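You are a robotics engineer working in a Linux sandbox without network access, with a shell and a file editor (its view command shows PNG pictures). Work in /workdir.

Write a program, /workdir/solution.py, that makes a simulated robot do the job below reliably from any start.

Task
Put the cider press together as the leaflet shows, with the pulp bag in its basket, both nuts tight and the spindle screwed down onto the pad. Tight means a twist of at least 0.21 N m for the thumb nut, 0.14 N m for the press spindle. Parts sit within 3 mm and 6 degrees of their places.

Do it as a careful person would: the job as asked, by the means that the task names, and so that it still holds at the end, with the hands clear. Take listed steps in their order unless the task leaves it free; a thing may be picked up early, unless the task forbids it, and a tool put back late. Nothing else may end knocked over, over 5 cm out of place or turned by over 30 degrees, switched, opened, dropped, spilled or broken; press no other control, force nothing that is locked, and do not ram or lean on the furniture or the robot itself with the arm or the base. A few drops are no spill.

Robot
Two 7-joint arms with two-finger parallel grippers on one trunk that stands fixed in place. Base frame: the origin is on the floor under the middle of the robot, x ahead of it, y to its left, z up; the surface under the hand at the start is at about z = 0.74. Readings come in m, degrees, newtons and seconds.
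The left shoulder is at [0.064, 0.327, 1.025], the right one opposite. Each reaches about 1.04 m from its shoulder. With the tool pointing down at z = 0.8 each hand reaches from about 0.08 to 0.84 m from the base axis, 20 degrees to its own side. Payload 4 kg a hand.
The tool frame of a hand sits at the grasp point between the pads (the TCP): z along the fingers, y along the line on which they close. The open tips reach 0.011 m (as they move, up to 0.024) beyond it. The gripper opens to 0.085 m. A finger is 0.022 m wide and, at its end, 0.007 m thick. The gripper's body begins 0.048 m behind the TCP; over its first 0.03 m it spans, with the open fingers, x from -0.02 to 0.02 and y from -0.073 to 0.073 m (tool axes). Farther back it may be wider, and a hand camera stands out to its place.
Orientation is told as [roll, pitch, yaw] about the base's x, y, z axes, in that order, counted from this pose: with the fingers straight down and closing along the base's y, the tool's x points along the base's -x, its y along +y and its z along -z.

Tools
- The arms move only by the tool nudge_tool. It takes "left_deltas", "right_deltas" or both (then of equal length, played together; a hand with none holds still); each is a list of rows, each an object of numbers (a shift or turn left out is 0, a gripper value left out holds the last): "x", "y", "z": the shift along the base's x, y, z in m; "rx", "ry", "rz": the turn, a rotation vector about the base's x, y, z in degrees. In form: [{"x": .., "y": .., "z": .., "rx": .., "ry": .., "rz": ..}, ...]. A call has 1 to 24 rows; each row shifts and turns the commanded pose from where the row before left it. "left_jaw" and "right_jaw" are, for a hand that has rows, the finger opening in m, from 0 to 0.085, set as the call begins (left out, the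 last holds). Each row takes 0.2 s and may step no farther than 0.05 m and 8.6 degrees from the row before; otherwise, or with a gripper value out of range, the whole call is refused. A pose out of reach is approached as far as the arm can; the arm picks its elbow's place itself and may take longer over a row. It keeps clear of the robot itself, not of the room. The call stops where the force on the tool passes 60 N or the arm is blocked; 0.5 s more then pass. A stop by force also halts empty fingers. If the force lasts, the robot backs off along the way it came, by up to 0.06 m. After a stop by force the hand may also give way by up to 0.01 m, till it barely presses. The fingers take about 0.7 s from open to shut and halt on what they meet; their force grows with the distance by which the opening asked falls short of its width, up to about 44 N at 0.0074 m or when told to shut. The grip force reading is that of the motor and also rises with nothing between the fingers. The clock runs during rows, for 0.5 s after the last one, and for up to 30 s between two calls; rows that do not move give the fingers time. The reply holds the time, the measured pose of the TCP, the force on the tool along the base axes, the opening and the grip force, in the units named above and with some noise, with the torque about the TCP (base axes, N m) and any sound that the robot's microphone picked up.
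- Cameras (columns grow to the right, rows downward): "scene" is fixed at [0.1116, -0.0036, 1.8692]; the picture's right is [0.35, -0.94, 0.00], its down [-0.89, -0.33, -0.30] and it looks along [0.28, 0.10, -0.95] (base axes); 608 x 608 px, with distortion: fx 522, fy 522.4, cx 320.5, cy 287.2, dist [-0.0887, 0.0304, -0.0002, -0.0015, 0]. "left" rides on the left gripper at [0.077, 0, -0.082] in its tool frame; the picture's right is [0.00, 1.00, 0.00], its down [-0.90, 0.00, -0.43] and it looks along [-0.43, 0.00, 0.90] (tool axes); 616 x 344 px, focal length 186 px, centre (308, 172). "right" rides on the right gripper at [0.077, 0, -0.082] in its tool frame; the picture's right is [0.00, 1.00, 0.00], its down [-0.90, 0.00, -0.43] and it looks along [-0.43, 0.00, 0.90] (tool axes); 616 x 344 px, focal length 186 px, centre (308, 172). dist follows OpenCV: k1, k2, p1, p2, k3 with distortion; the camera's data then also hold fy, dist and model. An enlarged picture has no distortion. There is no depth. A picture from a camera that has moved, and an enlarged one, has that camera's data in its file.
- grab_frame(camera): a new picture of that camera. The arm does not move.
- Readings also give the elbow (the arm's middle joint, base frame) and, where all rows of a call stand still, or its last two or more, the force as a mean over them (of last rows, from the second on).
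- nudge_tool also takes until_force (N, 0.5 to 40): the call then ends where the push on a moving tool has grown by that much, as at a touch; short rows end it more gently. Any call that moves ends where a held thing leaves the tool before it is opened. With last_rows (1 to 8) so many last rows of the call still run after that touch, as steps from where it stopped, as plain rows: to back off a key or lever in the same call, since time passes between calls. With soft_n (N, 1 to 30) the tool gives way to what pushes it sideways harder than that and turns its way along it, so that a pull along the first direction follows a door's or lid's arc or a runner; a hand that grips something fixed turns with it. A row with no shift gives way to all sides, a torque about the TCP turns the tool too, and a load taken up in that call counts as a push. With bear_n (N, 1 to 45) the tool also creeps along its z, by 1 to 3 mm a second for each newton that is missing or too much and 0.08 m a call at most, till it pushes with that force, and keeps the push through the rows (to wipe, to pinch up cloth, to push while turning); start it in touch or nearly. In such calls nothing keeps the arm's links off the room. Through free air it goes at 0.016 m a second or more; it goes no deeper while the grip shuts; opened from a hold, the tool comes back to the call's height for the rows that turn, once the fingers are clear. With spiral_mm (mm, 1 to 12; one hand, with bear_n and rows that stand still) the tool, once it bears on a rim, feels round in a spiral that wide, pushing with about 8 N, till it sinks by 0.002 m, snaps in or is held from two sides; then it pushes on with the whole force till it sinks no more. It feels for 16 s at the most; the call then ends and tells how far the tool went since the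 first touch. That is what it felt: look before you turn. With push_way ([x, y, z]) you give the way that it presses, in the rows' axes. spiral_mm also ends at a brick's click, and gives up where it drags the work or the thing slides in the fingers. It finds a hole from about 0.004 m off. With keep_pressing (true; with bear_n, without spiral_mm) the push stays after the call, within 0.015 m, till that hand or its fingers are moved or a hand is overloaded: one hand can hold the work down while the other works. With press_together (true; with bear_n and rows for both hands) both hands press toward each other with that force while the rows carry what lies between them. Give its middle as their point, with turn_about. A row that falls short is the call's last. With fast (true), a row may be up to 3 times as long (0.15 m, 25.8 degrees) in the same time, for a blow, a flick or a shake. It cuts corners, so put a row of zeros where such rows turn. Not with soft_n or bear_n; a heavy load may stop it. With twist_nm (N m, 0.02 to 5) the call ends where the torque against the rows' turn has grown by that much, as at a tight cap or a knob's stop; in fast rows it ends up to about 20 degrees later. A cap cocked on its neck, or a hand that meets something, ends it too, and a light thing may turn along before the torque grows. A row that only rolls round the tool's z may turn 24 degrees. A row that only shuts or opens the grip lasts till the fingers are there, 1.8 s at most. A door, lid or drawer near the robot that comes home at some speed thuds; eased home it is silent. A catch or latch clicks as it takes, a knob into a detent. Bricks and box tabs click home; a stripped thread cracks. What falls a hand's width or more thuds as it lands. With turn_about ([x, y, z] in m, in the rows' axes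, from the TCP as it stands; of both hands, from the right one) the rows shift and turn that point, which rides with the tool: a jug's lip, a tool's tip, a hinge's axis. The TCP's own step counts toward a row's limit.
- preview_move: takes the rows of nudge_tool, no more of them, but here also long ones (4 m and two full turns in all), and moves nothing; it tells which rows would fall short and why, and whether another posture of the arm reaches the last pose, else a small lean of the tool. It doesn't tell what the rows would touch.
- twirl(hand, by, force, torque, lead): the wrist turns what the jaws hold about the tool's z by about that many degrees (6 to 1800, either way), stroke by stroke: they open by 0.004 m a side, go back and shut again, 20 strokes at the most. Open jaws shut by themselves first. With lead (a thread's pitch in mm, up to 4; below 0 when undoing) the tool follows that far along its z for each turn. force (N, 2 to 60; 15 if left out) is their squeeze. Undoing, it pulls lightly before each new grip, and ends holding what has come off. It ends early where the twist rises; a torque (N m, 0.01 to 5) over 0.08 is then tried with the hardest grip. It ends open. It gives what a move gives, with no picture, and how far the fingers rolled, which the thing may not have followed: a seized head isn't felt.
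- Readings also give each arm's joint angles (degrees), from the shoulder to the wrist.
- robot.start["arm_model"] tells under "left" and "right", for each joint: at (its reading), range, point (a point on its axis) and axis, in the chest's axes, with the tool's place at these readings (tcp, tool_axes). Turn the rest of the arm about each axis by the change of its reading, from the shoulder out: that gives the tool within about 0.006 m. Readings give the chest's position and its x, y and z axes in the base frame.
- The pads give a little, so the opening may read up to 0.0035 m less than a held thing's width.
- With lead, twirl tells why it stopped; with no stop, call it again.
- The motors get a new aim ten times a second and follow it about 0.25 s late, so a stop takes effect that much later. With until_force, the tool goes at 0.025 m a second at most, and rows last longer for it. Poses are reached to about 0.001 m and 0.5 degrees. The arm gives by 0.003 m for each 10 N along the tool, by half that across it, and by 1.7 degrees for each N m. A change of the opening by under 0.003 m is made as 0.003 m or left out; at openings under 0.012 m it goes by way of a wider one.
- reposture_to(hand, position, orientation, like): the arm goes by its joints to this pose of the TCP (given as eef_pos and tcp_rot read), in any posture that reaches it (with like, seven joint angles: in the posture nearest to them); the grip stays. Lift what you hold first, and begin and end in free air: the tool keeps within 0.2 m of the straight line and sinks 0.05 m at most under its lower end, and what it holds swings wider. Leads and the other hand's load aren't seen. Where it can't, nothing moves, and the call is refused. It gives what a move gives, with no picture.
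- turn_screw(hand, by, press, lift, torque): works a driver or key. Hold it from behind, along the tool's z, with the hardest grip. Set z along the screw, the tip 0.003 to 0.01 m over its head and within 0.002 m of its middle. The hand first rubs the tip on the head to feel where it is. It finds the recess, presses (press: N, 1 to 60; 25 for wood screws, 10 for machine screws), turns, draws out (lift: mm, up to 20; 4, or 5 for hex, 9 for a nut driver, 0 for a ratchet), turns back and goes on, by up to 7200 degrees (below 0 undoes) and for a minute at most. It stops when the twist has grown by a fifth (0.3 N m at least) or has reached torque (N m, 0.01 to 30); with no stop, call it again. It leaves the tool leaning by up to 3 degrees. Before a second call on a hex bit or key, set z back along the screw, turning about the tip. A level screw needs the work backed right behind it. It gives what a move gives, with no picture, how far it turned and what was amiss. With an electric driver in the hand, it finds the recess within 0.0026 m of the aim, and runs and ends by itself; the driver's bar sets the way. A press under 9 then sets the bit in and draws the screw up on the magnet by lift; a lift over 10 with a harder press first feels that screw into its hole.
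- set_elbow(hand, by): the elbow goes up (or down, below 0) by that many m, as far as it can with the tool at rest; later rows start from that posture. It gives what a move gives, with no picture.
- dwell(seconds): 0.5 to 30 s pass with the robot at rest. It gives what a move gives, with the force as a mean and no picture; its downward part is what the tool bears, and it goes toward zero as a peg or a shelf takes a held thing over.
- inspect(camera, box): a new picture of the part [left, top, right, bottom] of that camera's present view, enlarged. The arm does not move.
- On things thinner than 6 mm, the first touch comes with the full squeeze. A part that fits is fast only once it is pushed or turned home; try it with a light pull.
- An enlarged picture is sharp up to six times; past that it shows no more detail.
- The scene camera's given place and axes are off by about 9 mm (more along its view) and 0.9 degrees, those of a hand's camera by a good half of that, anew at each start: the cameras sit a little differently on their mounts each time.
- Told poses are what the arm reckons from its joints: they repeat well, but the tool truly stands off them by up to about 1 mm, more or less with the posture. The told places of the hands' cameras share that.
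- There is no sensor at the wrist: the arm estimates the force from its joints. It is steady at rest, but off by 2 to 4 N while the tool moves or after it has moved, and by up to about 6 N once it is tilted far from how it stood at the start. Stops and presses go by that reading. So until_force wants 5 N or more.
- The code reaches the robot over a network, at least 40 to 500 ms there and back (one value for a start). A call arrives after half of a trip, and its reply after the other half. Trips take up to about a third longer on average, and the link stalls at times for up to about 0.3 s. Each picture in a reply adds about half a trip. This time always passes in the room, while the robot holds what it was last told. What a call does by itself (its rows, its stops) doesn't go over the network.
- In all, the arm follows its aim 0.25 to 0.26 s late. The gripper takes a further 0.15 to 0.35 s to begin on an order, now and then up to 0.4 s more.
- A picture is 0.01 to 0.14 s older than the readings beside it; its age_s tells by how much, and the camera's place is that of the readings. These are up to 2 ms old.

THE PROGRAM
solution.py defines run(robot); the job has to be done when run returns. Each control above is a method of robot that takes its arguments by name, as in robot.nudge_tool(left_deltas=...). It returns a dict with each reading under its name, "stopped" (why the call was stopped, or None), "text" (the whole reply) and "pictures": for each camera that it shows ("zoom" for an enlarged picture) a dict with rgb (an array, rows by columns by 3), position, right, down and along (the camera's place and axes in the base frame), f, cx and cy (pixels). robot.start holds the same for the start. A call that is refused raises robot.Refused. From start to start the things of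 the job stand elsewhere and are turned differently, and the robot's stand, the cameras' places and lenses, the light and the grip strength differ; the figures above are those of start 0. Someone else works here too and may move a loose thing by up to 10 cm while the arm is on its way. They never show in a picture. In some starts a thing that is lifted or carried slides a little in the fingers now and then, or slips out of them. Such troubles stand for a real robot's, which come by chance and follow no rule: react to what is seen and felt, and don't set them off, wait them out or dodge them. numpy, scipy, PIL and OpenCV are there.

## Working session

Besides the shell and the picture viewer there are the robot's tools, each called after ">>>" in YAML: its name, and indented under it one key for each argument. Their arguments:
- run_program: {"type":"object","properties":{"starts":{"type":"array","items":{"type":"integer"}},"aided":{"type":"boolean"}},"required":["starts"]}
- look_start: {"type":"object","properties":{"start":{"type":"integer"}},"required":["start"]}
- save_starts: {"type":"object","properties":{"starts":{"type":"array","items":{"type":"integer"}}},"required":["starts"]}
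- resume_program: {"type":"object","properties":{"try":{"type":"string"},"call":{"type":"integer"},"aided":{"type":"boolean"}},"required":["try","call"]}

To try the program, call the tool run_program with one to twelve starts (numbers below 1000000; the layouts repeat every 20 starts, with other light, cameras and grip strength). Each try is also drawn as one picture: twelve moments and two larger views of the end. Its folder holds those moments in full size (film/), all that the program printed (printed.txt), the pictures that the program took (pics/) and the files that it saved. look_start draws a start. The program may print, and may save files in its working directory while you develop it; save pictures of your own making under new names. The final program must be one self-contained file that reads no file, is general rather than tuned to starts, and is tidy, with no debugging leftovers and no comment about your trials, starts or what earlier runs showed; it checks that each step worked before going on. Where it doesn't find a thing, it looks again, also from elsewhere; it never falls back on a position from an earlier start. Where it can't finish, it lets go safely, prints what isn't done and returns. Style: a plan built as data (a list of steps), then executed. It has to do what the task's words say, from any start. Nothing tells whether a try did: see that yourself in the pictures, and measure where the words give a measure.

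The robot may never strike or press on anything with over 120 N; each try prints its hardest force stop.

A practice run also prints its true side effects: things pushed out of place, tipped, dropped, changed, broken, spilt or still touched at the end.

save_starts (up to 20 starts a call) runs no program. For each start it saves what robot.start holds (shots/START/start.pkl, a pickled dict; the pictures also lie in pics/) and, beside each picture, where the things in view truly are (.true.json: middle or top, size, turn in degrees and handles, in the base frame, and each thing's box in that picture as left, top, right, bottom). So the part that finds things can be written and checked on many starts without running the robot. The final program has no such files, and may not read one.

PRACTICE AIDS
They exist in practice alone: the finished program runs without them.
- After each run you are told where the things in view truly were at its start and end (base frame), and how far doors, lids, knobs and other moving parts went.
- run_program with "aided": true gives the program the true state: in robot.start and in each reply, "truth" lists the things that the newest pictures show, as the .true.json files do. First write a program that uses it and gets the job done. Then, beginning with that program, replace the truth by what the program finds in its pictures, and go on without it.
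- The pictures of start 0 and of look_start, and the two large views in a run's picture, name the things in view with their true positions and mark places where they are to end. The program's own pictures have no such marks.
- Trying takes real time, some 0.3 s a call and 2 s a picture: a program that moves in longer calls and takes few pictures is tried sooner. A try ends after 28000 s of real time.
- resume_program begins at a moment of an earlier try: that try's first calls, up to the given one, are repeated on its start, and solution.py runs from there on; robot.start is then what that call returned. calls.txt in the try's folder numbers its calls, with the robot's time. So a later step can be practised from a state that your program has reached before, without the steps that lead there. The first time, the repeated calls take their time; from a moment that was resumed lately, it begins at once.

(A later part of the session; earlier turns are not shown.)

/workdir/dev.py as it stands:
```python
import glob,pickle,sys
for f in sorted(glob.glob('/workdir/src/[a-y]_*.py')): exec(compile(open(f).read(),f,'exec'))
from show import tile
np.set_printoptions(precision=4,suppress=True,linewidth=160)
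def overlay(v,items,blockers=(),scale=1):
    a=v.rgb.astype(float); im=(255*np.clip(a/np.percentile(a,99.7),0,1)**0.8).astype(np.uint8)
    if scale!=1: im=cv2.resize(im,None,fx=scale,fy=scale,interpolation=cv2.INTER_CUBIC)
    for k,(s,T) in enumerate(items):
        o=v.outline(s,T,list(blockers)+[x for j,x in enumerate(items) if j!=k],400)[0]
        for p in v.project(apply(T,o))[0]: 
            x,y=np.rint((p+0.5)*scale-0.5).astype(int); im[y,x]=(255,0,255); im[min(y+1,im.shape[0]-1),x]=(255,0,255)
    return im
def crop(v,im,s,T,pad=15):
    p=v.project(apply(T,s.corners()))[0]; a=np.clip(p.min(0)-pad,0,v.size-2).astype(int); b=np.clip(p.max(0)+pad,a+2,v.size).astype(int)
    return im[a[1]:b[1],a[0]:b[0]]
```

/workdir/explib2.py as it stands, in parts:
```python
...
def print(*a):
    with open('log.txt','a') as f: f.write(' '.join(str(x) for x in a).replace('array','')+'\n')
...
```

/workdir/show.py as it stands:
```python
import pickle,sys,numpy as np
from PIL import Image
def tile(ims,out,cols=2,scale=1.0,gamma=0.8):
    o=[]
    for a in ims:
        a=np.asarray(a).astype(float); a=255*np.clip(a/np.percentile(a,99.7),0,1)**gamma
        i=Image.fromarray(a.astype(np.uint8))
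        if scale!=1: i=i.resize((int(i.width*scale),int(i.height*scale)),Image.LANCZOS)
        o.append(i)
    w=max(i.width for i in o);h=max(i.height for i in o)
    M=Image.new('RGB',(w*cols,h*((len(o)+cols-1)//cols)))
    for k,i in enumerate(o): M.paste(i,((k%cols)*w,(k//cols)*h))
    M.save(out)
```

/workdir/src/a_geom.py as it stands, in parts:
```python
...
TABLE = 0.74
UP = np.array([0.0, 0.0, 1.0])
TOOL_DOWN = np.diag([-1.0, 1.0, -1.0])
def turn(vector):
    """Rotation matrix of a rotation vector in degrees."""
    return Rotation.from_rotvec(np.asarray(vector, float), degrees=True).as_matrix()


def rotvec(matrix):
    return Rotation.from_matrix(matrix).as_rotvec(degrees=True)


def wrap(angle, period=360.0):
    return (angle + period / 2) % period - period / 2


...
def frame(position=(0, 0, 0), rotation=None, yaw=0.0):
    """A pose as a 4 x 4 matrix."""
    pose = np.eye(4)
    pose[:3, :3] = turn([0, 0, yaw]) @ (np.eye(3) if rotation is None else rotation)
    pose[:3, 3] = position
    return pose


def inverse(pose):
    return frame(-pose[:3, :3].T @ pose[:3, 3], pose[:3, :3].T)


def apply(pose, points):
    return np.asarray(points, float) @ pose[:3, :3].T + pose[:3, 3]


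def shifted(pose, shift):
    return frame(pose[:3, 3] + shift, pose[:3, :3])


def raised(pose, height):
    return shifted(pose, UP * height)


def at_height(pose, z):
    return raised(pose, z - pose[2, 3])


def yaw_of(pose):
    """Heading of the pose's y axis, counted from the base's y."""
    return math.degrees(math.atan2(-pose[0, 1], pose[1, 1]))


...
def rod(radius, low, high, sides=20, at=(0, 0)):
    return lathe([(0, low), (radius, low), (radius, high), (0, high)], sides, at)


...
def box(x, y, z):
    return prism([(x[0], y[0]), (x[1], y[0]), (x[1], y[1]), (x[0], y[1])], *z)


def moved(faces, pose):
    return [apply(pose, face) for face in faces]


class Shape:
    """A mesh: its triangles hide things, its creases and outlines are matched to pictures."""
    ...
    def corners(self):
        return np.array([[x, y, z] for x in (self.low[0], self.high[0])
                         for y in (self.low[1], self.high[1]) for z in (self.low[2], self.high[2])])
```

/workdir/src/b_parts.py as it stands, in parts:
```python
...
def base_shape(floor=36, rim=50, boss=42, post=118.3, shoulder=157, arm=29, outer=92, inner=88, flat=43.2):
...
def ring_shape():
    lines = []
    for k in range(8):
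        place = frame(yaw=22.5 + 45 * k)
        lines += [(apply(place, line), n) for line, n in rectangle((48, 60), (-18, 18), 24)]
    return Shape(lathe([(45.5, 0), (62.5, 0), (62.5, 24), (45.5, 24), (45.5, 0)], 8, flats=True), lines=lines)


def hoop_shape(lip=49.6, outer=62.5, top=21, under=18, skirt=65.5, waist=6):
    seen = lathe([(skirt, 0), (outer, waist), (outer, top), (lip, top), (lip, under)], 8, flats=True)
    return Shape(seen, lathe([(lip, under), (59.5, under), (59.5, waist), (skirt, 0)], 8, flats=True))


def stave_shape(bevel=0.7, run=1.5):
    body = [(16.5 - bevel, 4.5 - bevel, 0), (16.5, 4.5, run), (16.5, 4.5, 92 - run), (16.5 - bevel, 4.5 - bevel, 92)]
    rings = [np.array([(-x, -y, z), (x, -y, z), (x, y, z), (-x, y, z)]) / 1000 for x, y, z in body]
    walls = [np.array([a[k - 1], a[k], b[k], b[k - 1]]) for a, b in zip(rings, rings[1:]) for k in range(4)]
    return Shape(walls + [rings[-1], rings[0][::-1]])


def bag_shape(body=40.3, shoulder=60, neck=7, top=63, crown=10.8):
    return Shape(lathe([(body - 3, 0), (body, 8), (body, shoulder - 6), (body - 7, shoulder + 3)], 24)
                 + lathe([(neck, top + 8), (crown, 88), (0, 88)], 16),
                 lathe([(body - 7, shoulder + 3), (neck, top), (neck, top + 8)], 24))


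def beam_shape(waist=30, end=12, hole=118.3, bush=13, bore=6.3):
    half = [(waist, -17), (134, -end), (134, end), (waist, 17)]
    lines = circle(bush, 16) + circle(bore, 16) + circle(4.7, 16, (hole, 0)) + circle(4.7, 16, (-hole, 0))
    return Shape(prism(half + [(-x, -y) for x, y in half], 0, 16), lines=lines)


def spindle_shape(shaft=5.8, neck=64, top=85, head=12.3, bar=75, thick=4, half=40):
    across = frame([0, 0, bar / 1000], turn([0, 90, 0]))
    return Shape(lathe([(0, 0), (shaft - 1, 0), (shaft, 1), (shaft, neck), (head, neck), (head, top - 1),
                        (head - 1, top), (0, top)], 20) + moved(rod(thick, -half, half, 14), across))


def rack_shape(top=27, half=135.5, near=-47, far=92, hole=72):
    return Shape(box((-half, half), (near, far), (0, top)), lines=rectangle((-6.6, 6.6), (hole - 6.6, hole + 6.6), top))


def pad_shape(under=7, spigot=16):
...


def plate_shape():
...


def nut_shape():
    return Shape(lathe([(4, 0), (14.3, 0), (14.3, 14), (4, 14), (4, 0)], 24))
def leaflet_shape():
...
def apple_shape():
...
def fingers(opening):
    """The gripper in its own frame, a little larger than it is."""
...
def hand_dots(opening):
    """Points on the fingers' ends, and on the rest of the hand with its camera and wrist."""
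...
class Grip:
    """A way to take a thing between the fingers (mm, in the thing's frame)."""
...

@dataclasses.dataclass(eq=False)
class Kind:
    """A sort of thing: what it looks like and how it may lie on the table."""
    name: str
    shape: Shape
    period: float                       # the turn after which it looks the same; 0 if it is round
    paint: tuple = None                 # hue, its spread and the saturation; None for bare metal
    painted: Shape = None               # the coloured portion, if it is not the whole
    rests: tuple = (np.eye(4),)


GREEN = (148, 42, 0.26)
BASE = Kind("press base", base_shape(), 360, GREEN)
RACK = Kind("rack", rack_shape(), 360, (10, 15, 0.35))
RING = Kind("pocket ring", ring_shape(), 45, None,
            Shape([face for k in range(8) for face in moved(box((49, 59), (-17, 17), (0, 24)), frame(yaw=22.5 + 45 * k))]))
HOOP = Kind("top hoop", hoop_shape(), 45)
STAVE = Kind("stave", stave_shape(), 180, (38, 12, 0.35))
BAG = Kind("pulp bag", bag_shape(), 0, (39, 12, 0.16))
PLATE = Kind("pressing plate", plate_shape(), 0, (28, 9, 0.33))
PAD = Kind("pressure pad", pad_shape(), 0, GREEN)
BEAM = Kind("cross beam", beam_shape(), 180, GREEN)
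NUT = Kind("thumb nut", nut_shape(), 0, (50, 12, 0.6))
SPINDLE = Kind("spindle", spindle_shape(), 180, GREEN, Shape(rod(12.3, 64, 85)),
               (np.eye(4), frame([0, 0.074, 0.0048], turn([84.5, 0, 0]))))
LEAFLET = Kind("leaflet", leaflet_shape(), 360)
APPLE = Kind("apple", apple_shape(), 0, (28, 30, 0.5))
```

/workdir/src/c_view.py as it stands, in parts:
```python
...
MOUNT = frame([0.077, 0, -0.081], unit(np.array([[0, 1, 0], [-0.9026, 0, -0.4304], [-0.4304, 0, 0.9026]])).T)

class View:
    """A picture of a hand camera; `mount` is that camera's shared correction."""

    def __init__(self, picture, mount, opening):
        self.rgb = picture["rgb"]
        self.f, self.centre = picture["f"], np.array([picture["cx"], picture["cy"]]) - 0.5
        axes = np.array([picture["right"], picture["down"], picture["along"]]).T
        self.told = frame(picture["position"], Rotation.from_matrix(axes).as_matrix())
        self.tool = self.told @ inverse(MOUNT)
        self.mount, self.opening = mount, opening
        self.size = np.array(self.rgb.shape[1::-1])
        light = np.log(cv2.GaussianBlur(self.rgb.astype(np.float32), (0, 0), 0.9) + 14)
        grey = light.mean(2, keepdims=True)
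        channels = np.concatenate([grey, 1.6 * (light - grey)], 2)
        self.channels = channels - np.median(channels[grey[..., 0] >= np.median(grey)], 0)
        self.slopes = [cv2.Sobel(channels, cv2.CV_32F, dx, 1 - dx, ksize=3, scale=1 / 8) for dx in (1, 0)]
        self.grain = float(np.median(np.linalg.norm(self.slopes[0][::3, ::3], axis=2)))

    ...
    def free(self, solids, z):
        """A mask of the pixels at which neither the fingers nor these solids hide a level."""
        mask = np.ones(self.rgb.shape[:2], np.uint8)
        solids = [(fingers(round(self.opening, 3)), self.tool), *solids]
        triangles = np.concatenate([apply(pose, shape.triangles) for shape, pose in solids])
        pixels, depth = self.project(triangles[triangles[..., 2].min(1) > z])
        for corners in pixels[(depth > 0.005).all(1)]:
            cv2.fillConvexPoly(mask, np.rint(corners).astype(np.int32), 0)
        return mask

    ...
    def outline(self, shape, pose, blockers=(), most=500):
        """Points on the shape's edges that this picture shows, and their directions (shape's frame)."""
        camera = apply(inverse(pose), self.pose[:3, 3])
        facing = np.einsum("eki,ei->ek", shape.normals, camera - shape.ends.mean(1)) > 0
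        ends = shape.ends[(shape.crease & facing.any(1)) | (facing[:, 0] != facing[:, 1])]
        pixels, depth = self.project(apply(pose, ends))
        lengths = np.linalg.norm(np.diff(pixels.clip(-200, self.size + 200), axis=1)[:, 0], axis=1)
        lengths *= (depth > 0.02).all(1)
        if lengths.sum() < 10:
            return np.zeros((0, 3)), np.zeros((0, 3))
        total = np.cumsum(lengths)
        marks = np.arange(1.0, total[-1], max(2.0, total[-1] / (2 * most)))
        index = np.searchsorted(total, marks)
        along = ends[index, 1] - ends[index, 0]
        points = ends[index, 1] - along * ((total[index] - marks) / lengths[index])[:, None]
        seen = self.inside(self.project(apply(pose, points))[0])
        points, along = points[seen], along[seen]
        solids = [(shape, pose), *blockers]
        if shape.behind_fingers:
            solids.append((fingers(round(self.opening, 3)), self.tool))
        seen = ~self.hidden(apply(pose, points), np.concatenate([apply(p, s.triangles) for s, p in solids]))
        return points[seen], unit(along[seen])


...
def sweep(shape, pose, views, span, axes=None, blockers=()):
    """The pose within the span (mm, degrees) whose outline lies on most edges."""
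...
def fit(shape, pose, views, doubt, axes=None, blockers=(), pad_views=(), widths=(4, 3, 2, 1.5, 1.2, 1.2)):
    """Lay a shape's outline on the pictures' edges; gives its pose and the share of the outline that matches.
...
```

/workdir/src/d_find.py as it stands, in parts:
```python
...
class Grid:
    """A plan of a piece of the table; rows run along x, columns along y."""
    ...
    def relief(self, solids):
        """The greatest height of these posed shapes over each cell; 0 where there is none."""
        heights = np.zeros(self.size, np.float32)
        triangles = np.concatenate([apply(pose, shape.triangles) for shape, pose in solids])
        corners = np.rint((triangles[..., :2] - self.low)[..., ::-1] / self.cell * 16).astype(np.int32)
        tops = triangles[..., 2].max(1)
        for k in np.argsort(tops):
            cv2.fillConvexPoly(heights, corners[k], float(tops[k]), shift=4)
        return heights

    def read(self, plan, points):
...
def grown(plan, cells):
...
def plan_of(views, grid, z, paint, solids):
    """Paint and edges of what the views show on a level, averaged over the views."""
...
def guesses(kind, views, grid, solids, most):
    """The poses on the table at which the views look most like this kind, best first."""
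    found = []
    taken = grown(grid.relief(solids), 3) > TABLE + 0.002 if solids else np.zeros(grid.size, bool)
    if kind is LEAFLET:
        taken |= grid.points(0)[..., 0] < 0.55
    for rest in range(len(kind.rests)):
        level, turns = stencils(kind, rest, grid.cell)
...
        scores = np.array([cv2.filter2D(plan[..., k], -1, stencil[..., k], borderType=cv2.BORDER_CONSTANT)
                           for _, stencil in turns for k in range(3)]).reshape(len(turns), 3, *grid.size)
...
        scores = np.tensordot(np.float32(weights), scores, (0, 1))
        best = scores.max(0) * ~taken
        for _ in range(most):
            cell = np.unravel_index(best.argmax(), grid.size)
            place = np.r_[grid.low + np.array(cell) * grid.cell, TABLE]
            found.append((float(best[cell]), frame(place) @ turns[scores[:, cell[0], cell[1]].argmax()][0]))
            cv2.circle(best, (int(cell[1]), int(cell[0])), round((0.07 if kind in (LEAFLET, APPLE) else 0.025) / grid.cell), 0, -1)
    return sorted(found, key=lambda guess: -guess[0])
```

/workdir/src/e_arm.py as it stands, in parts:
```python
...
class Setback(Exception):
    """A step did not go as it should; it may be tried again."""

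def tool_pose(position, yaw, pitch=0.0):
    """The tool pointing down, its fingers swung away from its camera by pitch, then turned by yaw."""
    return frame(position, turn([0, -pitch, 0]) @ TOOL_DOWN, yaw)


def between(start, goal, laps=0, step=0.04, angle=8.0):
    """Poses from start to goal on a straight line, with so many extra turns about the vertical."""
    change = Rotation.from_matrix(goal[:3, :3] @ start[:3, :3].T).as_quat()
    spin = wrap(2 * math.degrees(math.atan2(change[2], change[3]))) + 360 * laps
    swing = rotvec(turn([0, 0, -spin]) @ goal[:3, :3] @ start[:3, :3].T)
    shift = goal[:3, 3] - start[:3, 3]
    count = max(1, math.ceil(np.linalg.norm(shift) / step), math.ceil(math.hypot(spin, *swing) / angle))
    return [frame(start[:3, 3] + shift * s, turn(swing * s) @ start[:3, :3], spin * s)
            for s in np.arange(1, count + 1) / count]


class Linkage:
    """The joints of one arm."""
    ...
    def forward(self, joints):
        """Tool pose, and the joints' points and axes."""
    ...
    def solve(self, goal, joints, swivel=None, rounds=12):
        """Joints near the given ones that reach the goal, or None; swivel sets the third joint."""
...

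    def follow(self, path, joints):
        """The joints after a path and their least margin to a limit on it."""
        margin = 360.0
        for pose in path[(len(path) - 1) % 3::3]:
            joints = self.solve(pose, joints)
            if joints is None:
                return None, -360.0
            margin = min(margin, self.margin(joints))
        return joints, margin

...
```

```bash
cd /workdir && python3 - <<'E'
p='/workdir/src/b_parts.py'
s=open(p).read()
i=s.index('@dataclasses.dataclass(eq=False)\nclass Kind')
s=s[:i]+'''@dataclasses.dataclass(eq=False)
class Kind:
    """A sort of thing: what it looks like, how it may lie on the table and how it is taken."""
    name: str
    shape: Shape
    period: float                       # the turn after which it looks the same; 0 if it is round
    cues: tuple                         # weights of paint and of edges in the search for it
    paint: tuple = None                 # hue, its spread and the saturation; None for dark grey
    painted: Shape = None               # the portion that has the paint, if it is not the whole
    grips: tuple = ()
    rests: tuple = (np.eye(4),)         # upright first, then the ways in which it may lie
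    lying_grips: tuple = ()

    def turns(self):
        """The turns about its axis that leave it the same."""
        return [frame(yaw=yaw) for yaw in np.arange(0, 360, self.period or 15)]


X_AXIS, Y_AXIS, Z_AXIS = np.eye(3)
GREEN = (148, 42, 0.26)
FLAT = turn([0, 0, 22.5]) @ X_AXIS      # the direction of an octagon's first flat
TILTS = (45, -45, 52, -52, 38, -38, 58, -58)
POCKETS = Shape([face for k in range(8) for face in moved(box((49, 59), (-17, 17), (0, 24)), frame(yaw=22.5 + 45 * k))])

BASE = Kind("press base", base_shape(), 360, (0.75, 0.75), GREEN)
RACK = Kind("rack", rack_shape(), 360, (0.7, 0.7), (10, 15, 0.35))
LEAFLET = Kind("leaflet", leaflet_shape(), 360, (0, 1.7))
APPLE = Kind("apple", apple_shape(), 0, (1.5, 0), (28, 30, 0.5))
RING = Kind("pocket ring", ring_shape(), 45, (2, 1), None, POCKETS,
            [Grip(54 * FLAT + 24 * UP, FLAT, 17, 32, 14)])
STAVE = Kind("stave", stave_shape(), 180, (0.8, 0.8), (38, 12, 0.35), None,
             [Grip((0, 0, 92), Y_AXIS, 9, 22, 22)])
HOOP = Kind("top hoop", hoop_shape(), 45, (0, 2), None, None,
            [Grip(56 * FLAT + 21 * UP, FLAT, 13, 28, 11)])
BAG = Kind("pulp bag", bag_shape(), 0, (1, 1), (39, 12, 0.16), None,
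           [Grip((0, 0, 88), Y_AXIS, 19, 38, 16)])
PLATE = Kind("pressing plate", plate_shape(), 0, (0.67, 0.67), (28, 9, 0.33), None,
             [Grip((0, 0, 30), Y_AXIS, 50, 62, 14)])
PAD = Kind("pressure pad", pad_shape(), 0, (0.62, 0.62), GREEN, None,
           [Grip((0, 0, 16), Y_AXIS, 44, 58, 7.5)])
BEAM = Kind("cross beam", beam_shape(), 180, (0.67, 0.67), GREEN, None,
            [Grip((0, 0, 16), Y_AXIS, 34, 50, 13)])
NUT = Kind("thumb nut", nut_shape(), 0, (0.52, 0.52), (50, 12, 0.6), None,
           [Grip((0, 0, 14), Y_AXIS, 28.6, 44, 10.5)])
SPINDLE = Kind("spindle", spindle_shape(), 180, (1, 1), GREEN, Shape(rod(12.3, 64, 85)),
               [Grip((0, 0, 85), Y_AXIS, 24.6, 42, 17)],
               (np.eye(4), frame([0, 0.074, 0.0048], turn([84.5, 0, 0]))),
               [Grip((0, 0, 32), X_AXIS, 11.6, 24, 10, TILTS)]
               + [Grip((0, 0, z), X_AXIS, 11.6, 22, 10) for z in (48, 30, 14)]
               + [Grip((x, 0, 75), Z_AXIS, 8, 20, 10) for x in (28, -28)])
'''
open(p,'w').write(s)

p='/workdir/src/c_view.py'
s=open(p).read()
s=s.replace("def __init__(self, picture, mount, opening):","def __init__(self, picture, mount, opening, load=()):")
s=s.replace("        self.mount, self.opening = mount, opening\n","        self.mount, self.opening = mount, opening\n        self.hand = [(fingers(round(opening, 3)), self.tool)] + [(shape, self.tool @ hold) for shape, hold in load]\n")
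s=s.replace("        solids = [(fingers(round(self.opening, 3)), self.tool), *solids]\n","").replace("for shape, pose in solids])\n        pixels","for shape, pose in [*self.hand, *solids]])\n        pixels")
s=s.replace("            solids.append((fingers(round(self.opening, 3)), self.tool))\n","            solids += [(s, p) for s, p in self.hand if s is not shape]\n")
s=s.replace("neither the fingers nor","neither the hand nor")
open(p,'w').write(s)

p='/workdir/src/d_find.py'
s=open(p).read()
s=s.replace('''        weights = {LEAFLET: (0, 1, 1), HOOP: (0, 1, 1), RING: (2, 1, 1), APPLE: (1, 0, 0)}.get(kind, (1, 1, 1))
        scores = np.tensordot(np.float32(weights), scores, (0, 1))
''','''        scores = np.tensordot(np.float32(kind.cues)[[0, 1, 1]], scores, (0, 1))
''')
s=s.replace("        plan = plan_of(views, grid, level, kind.paint, solids)\n","        plan = plan_of(views, grid, level, kind.paint, solids) * ~taken[..., None]\n")
s=s.replace("grown(grid.relief(solids), 3)","grown(grid.relief(solids), 1)")
s+='''

def upright(pose):
    return pose[2, 2] > 0.9


def refine(kind, pose, views, blockers, span=8):
    """Correct a resting thing's pose; gives it and the share of its outline that matches."""
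    spin = {0: 0, 45: 1}.get(kind.period, 0.5)
    axes = frame(apply(pose, kind.shape.corners().mean(0) * UP))
    pose = sweep(kind.shape, pose, views, (span, 40 if kind is LEAFLET else span, 0, 0, 0, span * spin), axes, blockers)
    if upright(pose):
        return fit(kind.shape, pose, views, (3, 3, 0, 0, 0, 4 * spin), axes, blockers)
    axes = frame(axes[:3, 3], pose[:3, :3])
    return fit(kind.shape, pose, views, (2, 2, 2, 3, 3, 8), axes, blockers, widths=(4, 3, 3, 2, 2, 1.5, 1.2, 1.2))


@dataclasses.dataclass(eq=False)
class Thing:
    kind: Kind
    pose: np.ndarray
    on: "Thing" = None                  # what it stands in or on, if not the table
    held: bool = False
    fitted: bool = False


class Room:
    """Heights of what the hands must stay above, with three widths of margin."""
    grid = Grid((0, -0.85), (1.1, 0.85), 0.002)

    def __init__(self, solids, fence):
        self.tight = np.full(self.grid.size, TABLE + 0.19, np.float32)
        if solids:
            self.tight = self.grid.relief(solids).clip(TABLE)
        self.tight[:, round((fence - self.grid.low[1]) / self.grid.cell):] = TABLE + 0.3
        self.near = grown(self.tight, 2)
        self.wide = cv2.dilate(self.tight, np.ones((19, 19)))
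        self.vast = cv2.dilate(self.tight, np.ones((61, 61)))

    def gap(self, plan, poses, points):
        """The least height over a plan of these points, carried to these poses."""
        poses = np.array(poses)
        points = points @ poses[:, :3, :3].transpose(0, 2, 1) + poses[:, None, :3, 3]
        return float((points[..., 2] - self.grid.read(plan, points)).min())


class Scene:
    """What is known of the things on the table."""
    area = Grid((0.15, -0.7), (0.95, 0.75), 0.003)

    def __init__(self):
        self.things, self.rooms = [], {}
        self.fence = 0.64               # the hands go no farther to the left, where there is a wall

    def of(self, kind):
        return [thing for thing in self.things if thing.kind is kind]

    def solids(self, *but):
        return [(t.kind.shape, t.pose) for t in self.things if not t.held and t not in but]

    def room(self, *but):
        solids = self.solids(*but) if self.of(LEAFLET) else []
        key = b"".join(pose.round(3).tobytes() for _, pose in solids)
        if key not in self.rooms:
            self.rooms = dict(list(self.rooms.items())[-3:]) | {key: Room(solids, self.fence)}
        return self.rooms[key]

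    def move(self, thing, pose):
        """Put a thing elsewhere, with all that it carries."""
        for other in self.things:
            if other.on is thing:
                self.move(other, pose @ inverse(thing.pose) @ other.pose)
        thing.pose = pose

    def carried_by(self, thing):
        return [t for other in self.things if other.on is thing for t in (other, *self.carried_by(other))]

    def search(self, kind, views, grid=area, but=(), expected=None):
        """The likeliest pose of a thing of this kind, or None."""
        blockers = self.solids(*but)
        found = [] if expected is None else [(1.0, expected)]
        found += [g for g in guesses(kind, views, grid, blockers, 8 if kind is LEAFLET else 3) if g[0] > 0.45]
        if kind is APPLE:
            return found[0][1] if found else None
        best, merit = None, 0.12
        for score, pose in found:
            pose, share = refine(kind, pose, views, blockers)
            if score * share ** 2 > merit:
                best, merit = pose, score * share ** 2
        return best

    def add(self, kind, views):
        """Look for one more thing of this kind."""
        pose = self.search(kind, views)
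        if pose is None:
            return False
        thing = Thing(kind, pose)
        self.things.append(thing)
        self.fence = max(self.fence, pose[1, 3] + 0.12 * bool(kind.grips))
        if kind is RACK:
            self.things += [Thing(STAVE, pose @ slot, thing) for slot in RACK_SLOTS]
        return True
'''
open(p,'w').write(s)
p='/workdir/src/b_parts.py'
s=open(p).read()
s+='''
RACK_SLOTS = [frame([x, y, 0.006]) for y in (-0.0225, 0.0225) for x in (-0.099, -0.033, 0.033, 0.099)]
RACK_HOLE = frame([0, 0.072, 0.006])
'''
open(p,'w').write(s)

p='/workdir/src/e_arm.py'
s=open(p).read()
i=s.index('    def follow(')
s=s[:i]+'''    def follow(self, path, joints, room):
        """The joints after a path and their least margin to a limit on it; None if the arm cannot go there."""
        margin = 360.0
        for pose in path[(len(path) - 1) % 3::3]:
            joints = self.solve(pose, joints)
            if joints is None:
                return None
            margin = min(margin, (joints - self.limits[:, 0]).min(), (self.limits[:, 1] - joints).min())
            points = self.forward(joints)[1]
            forearm = np.linspace(points[3], points[5], 6)
            if margin < 2 or room.gap(room.vast, [np.eye(4)], forearm) < 0.06:
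                return None
        return joints, float(margin)


class Arm:
    """One arm with its hand and camera."""

    def __init__(self, robot, side, scene):
        self.robot, self.side, self.scene = robot, side, scene
        self.sign = 1 if side == "left" else -1
        start = robot.start
        chest = frame(start["chest position"], np.array(start["chest axes"]).T)
        self.linkage = Linkage(start["arm_model"][side], chest)
        self.shoulder = self.linkage.points[1]
        self.home = tool_pose([0.42, 0.45 * self.sign, 1.08], 90 * self.sign)
        self.home_joints = self.linkage.solve(self.home, [-35, 12, -25, 88, 5, 80, 100], -25, 60)
        self.mount = np.eye(4)
        self.offset = start[side + "_eef_pos"] - View(start["pictures"][side], self.mount, 0.085).tool[:3, 3]
        self.held, self.hold, self.grip, self.held_width = None, None, None, 0.0
        self.note(start)
        self.aim = self.pose

    def note(self, reply):
        """Take in the readings of a reply."""
        def reading(name):
            return np.array(reply[f"{self.side}_{name}"])
        rotation = Rotation.from_euler("xyz", reading("tcp_rot"), degrees=True).as_matrix() @ TOOL_DOWN
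        self.pose = frame(reading("eef_pos") - self.offset, rotation)
        self.joints, self.opening = reading("joint angles"), float(reading("gripper_width"))
        self.force, self.torque = reading("ft_force"), reading("wrist_torque")
        self.reply = reply
        if self.held:
            self.held.pose = self.pose @ self.hold
            if self.opening < self.held_width - 0.004:
                lost, self.held = self.held, None
                lost.held = False
                self.aim = self.pose
                raise Dropped(lost)

    def error(self, goal):
        """The shift (m) and the turn (degrees) that are missing to a pose."""
        return goal[:3, 3] - self.pose[:3, 3], rotvec(goal[:3, :3] @ self.pose[:3, :3].T)

    def play(self, path, opening=None, **options):
        """Run along these poses; False if the arm was stopped or fell short."""
        if opening is not None:
            options[self.side + "_jaw"] = float(opening)
        for first in range(0, len(path), 24):
            rows = []
            for pose in path[first:first + 24]:
                step = np.r_[pose[:3, 3] - self.aim[:3, 3], rotvec(pose[:3, :3] @ self.aim[:3, :3].T)]
                rows.append(dict(zip(("x", "y", "z", "rx", "ry", "rz"), step.tolist())))
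                self.aim = pose
            self.note(self.robot.nudge_tool(**{self.side + "_deltas": rows}, **options))
            shift, spin = self.error(self.aim)
            if self.reply["stopped"] or np.linalg.norm(shift) > 0.012 or np.linalg.norm(spin) > 4:
                self.aim = self.pose
                return False
        return True

    def glide(self, goal, opening=None, step=0.02):
        """Go straight to a pose through free air."""
        if not self.play(between(self.aim, goal, step=step), opening):
            raise Setback(f"the {self.side} arm was held up")

    def settle(self, goal):
        """Take out what is left of the error to a pose."""
        for _ in range(4):
            shift, spin = self.error(goal)
            if np.linalg.norm(shift[:2]) < 0.0004 and abs(shift[2]) < 0.001 and np.linalg.norm(spin) < 0.3:
                return
            self.glide(frame(self.aim[:3, 3] + 0.8 * shift, turn(0.8 * spin) @ self.aim[:3, :3]))

    def feel(self, goal, force=8, step=0.004, **options):
        """Go straight toward a pose until something is touched; True if something was."""
        return not self.play(between(self.aim, goal, step=step), until_force=force, **options)

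    def jaws(self, opening):
        self.play([self.aim], opening)

    def dots(self, opening):
        """Points on the hand and on what it holds."""
        load = [apply(self.hold, self.held.kind.dots)] if self.held else []
        return np.concatenate([*hand_dots(round(opening, 3)), *load])

    def route(self, goal, opening=None, start=None):
        """A path to a pose, up, across and down, as low as is safe, with the joints at its end; or None."""
        start, joints = start or (self.aim, self.joints)
        room = self.scene.room()
        dots = self.dots(max(self.opening, opening or 0))

        def lowest(pose):
            return max(0.0, 0.012 - room.gap(room.wide, [pose], dots))
        first, last = raised(start, lowest(start)), raised(goal, lowest(goal))
        heading = yaw_of(goal) - yaw_of(start) - self.bearing(goal) + self.bearing(start)
        options = sorted((-1, 0, 1), key=lambda n: abs(joints[6] - self.sign * (self.spin(start, goal, n) - wrap(
            self.bearing(goal) - self.bearing(start)))))
        for laps in options[:2]:
            tried = 0
            for up, down in RISES:
                over = raised(first, up), raised(last, down)
                across = between(*over, laps)
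                if room.gap(room.wide, across, dots) < 0.01:
                    continue
                path = (between(start, over[0], step=0.025) * bool(over[0][2, 3] > start[2, 3]) + across
                        + between(over[1], goal, step=0.025) * bool(over[1][2, 3] > goal[2, 3]))
                end = self.linkage.follow(path, joints, room)
                if end:
                    return path, *end
                tried += 1
                if tried == 3:
                    break
        return None

    def bearing(self, pose):
        """The direction from the shoulder to a pose."""
        return math.degrees(math.atan2(*(pose[:3, 3] - self.shoulder)[1::-1]))

    def travel(self, goal, opening=None):
        """Go to a pose, clear of the things on the table."""
        found = self.route(goal, opening)
        if found is None:
            raise Setback(f"the {self.side} arm finds no way")
        if not self.play(found[0], opening):
            raise Setback(f"the {self.side} arm was held up")

    def rise(self):
        """Lift the hand straight up, clear of what is round it."""
        room = self.scene.room()
        height = 0.02 - room.gap(room.wide, [self.aim], self.dots(self.opening))
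        if height > 0:
            self.play(between(self.aim, raised(self.aim, height), step=0.025))

    def go_home(self):
        """Go aside, and into the usual posture."""
        found = self.route(self.home)
        if found:
            self.play(found[0])
        else:
            self.play(between(self.aim, at_height(self.aim, max(self.aim[2, 3], self.home[2, 3])), step=0.025))
        if np.abs(self.joints - self.home_joints).max() > 12:
            angles = Rotation.from_matrix(self.home[:3, :3] @ TOOL_DOWN).as_euler("xyz", degrees=True)
            self.note(self.robot.reposture_to(hand=self.side, position=(self.home[:3, 3] + self.offset).tolist(),
                                              orientation=angles.tolist(), like=self.home_joints.tolist()))
            self.aim = self.pose

    def picture(self, points=None, window=(0, 0, 616, 344)):
        """A picture of a window of the camera's view, or one that is enlarged on these points."""
        if points is not None:
            local = apply(inverse(self.pose @ MOUNT @ self.mount), points)
            pixels = (local[:, :2] / local[:, 2:].clip(0.01) * FOCAL + FULL_VIEW / 2).clip(0, FULL_VIEW)
            half = FULL_VIEW / 2 * ((np.ptp(pixels, axis=0) + 16) / FULL_VIEW).max().clip(1 / 5, 1)
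            middle = ((pixels.min(0) + pixels.max(0)) / 2).clip(half, FULL_VIEW - half)
            window = [*(middle - half), *(middle + half)]
        reply = self.robot.inspect(camera=self.side, box=[round(edge) for edge in window])
        load = [(self.held.kind.shape, self.hold)] if self.held else []
        return View(reply["pictures"]["zoom"], self.mount, self.opening, load)

    def face(self, point, distance, yaw, pitches=(0, 12, -12, 24, -24, 36, -36)):
        """Bring the camera to look at a point; False if it cannot get there."""
        for pitch in pitches:
            pose = tool_pose([0, 0, 0], yaw, pitch)
            pose = shifted(pose, point - apply(pose @ MOUNT, turn([12, 0, 0]) @ UP * distance))
            room = self.scene.room()
            if room.gap(room.wide, [pose], self.dots(0.085)) > 0.01 and self.route(pose, 0.085):
                self.travel(pose, None if self.held else 0.085)
                return True
        return False
'''
s=s.replace('''def tool_pose(''','''class Dropped(Setback):
    def __init__(self, thing):
        super().__init__(f"the {thing.kind.name} slipped out of the fingers")
        self.thing = thing


RISES = sorted(itertools.product(np.arange(0, 0.3, 0.035), repeat=2), key=lambda pair: sum(pair) + max(pair))


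def tool_pose(''')
s=s.replace('''def between(start, goal, laps=0, step=0.04, angle=8.0):
    """Poses from start to goal on a straight line, with so many extra turns about the vertical."""
    change = Rotation.from_matrix(goal[:3, :3] @ start[:3, :3].T).as_quat()
    spin = wrap(2 * math.degrees(math.atan2(change[2], change[3]))) + 360 * laps
''','''def spin_of(start, goal):
    """The turn about the vertical from one pose to another."""
    change = Rotation.from_matrix(goal[:3, :3] @ start[:3, :3].T).as_quat()
    return wrap(2 * math.degrees(math.atan2(change[2], change[3])))


def between(start, goal, laps=0, step=0.04, angle=8.0):
    """Poses from start to goal on a straight line, with so many extra turns about the vertical."""
    spin = spin_of(start, goal) + 360 * laps
''')
a=s.index("        heading = yaw_of(goal)"); b=s.index("        for laps in options[:2]")
s=s[:a]+'''        wrist = joints[6] - self.sign * (spin_of(start, goal) - wrap(self.bearing(goal) - self.bearing(start)))
'''+s[b:].replace("for laps in options[:2]:","for laps in (n for n in (0, 1, -1) if abs(wrist - 360 * self.sign * n) < 200):")
open(p,'w').write(s)
p='/workdir/src/c_view.py'
s=open(p).read()
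s=s.replace("\n\n\nclass View","\nFOCAL, FULL_VIEW = 185.5, np.array([616, 344])\n\n\nclass View",1)
open(p,'w').write(s)
p='/workdir/src/b_parts.py'
s=open(p).read()
s=s.replace('''    def turns(self):''','''    @functools.cached_property
    def dots(self):
        return self.shape.dots(0.012)

    def turns(self):''')
open(p,'w').write(s)
E
grep -n "left\|^l " runs/008_start6/log.txt | head -0; ./py -c "
from dev import *
st=pickle.load(open('shots/3/start.pkl','rb'))
class R: start=st
sc=Scene()
for h in ('left','right'):
    a=Arm(R,h,sc); print(a.home_joints,a.shoulder,a.offset)
    for y in (-40,40):
        T=frame(a.home[:3,3],a.home[:3,:3],y); print(y,a.linkage.solve(T,a.home_joints)-a.home_joints)
"
```

```text
[-38.894   11.0288 -24.9991  89.0676   4.6968  80.9438 103.5794] [0.0564 0.3342 1.025 ] [-0.0001  0.0007 -0.    ]
-40 [-4.1682  0.5913 -5.3793 -0.1375  1.2296  0.1101 38.7021]
40 [  4.1214  -0.4781   5.2133   0.1376  -1.1048  -0.0836 -38.8243]
[-38.9759  10.9825 -24.9991  89.1207   4.6806  80.9298 103.6263] [ 0.0596 -0.3354  1.025 ] [-0.0006 -0.0004 -0.0002]
-40 [  4.1053  -0.4817   5.1955   0.1445  -1.0996  -0.0845 -38.8258]
40 [-4.1517  0.5907 -5.3625 -0.1404  1.2231  0.1099 38.7022]
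```

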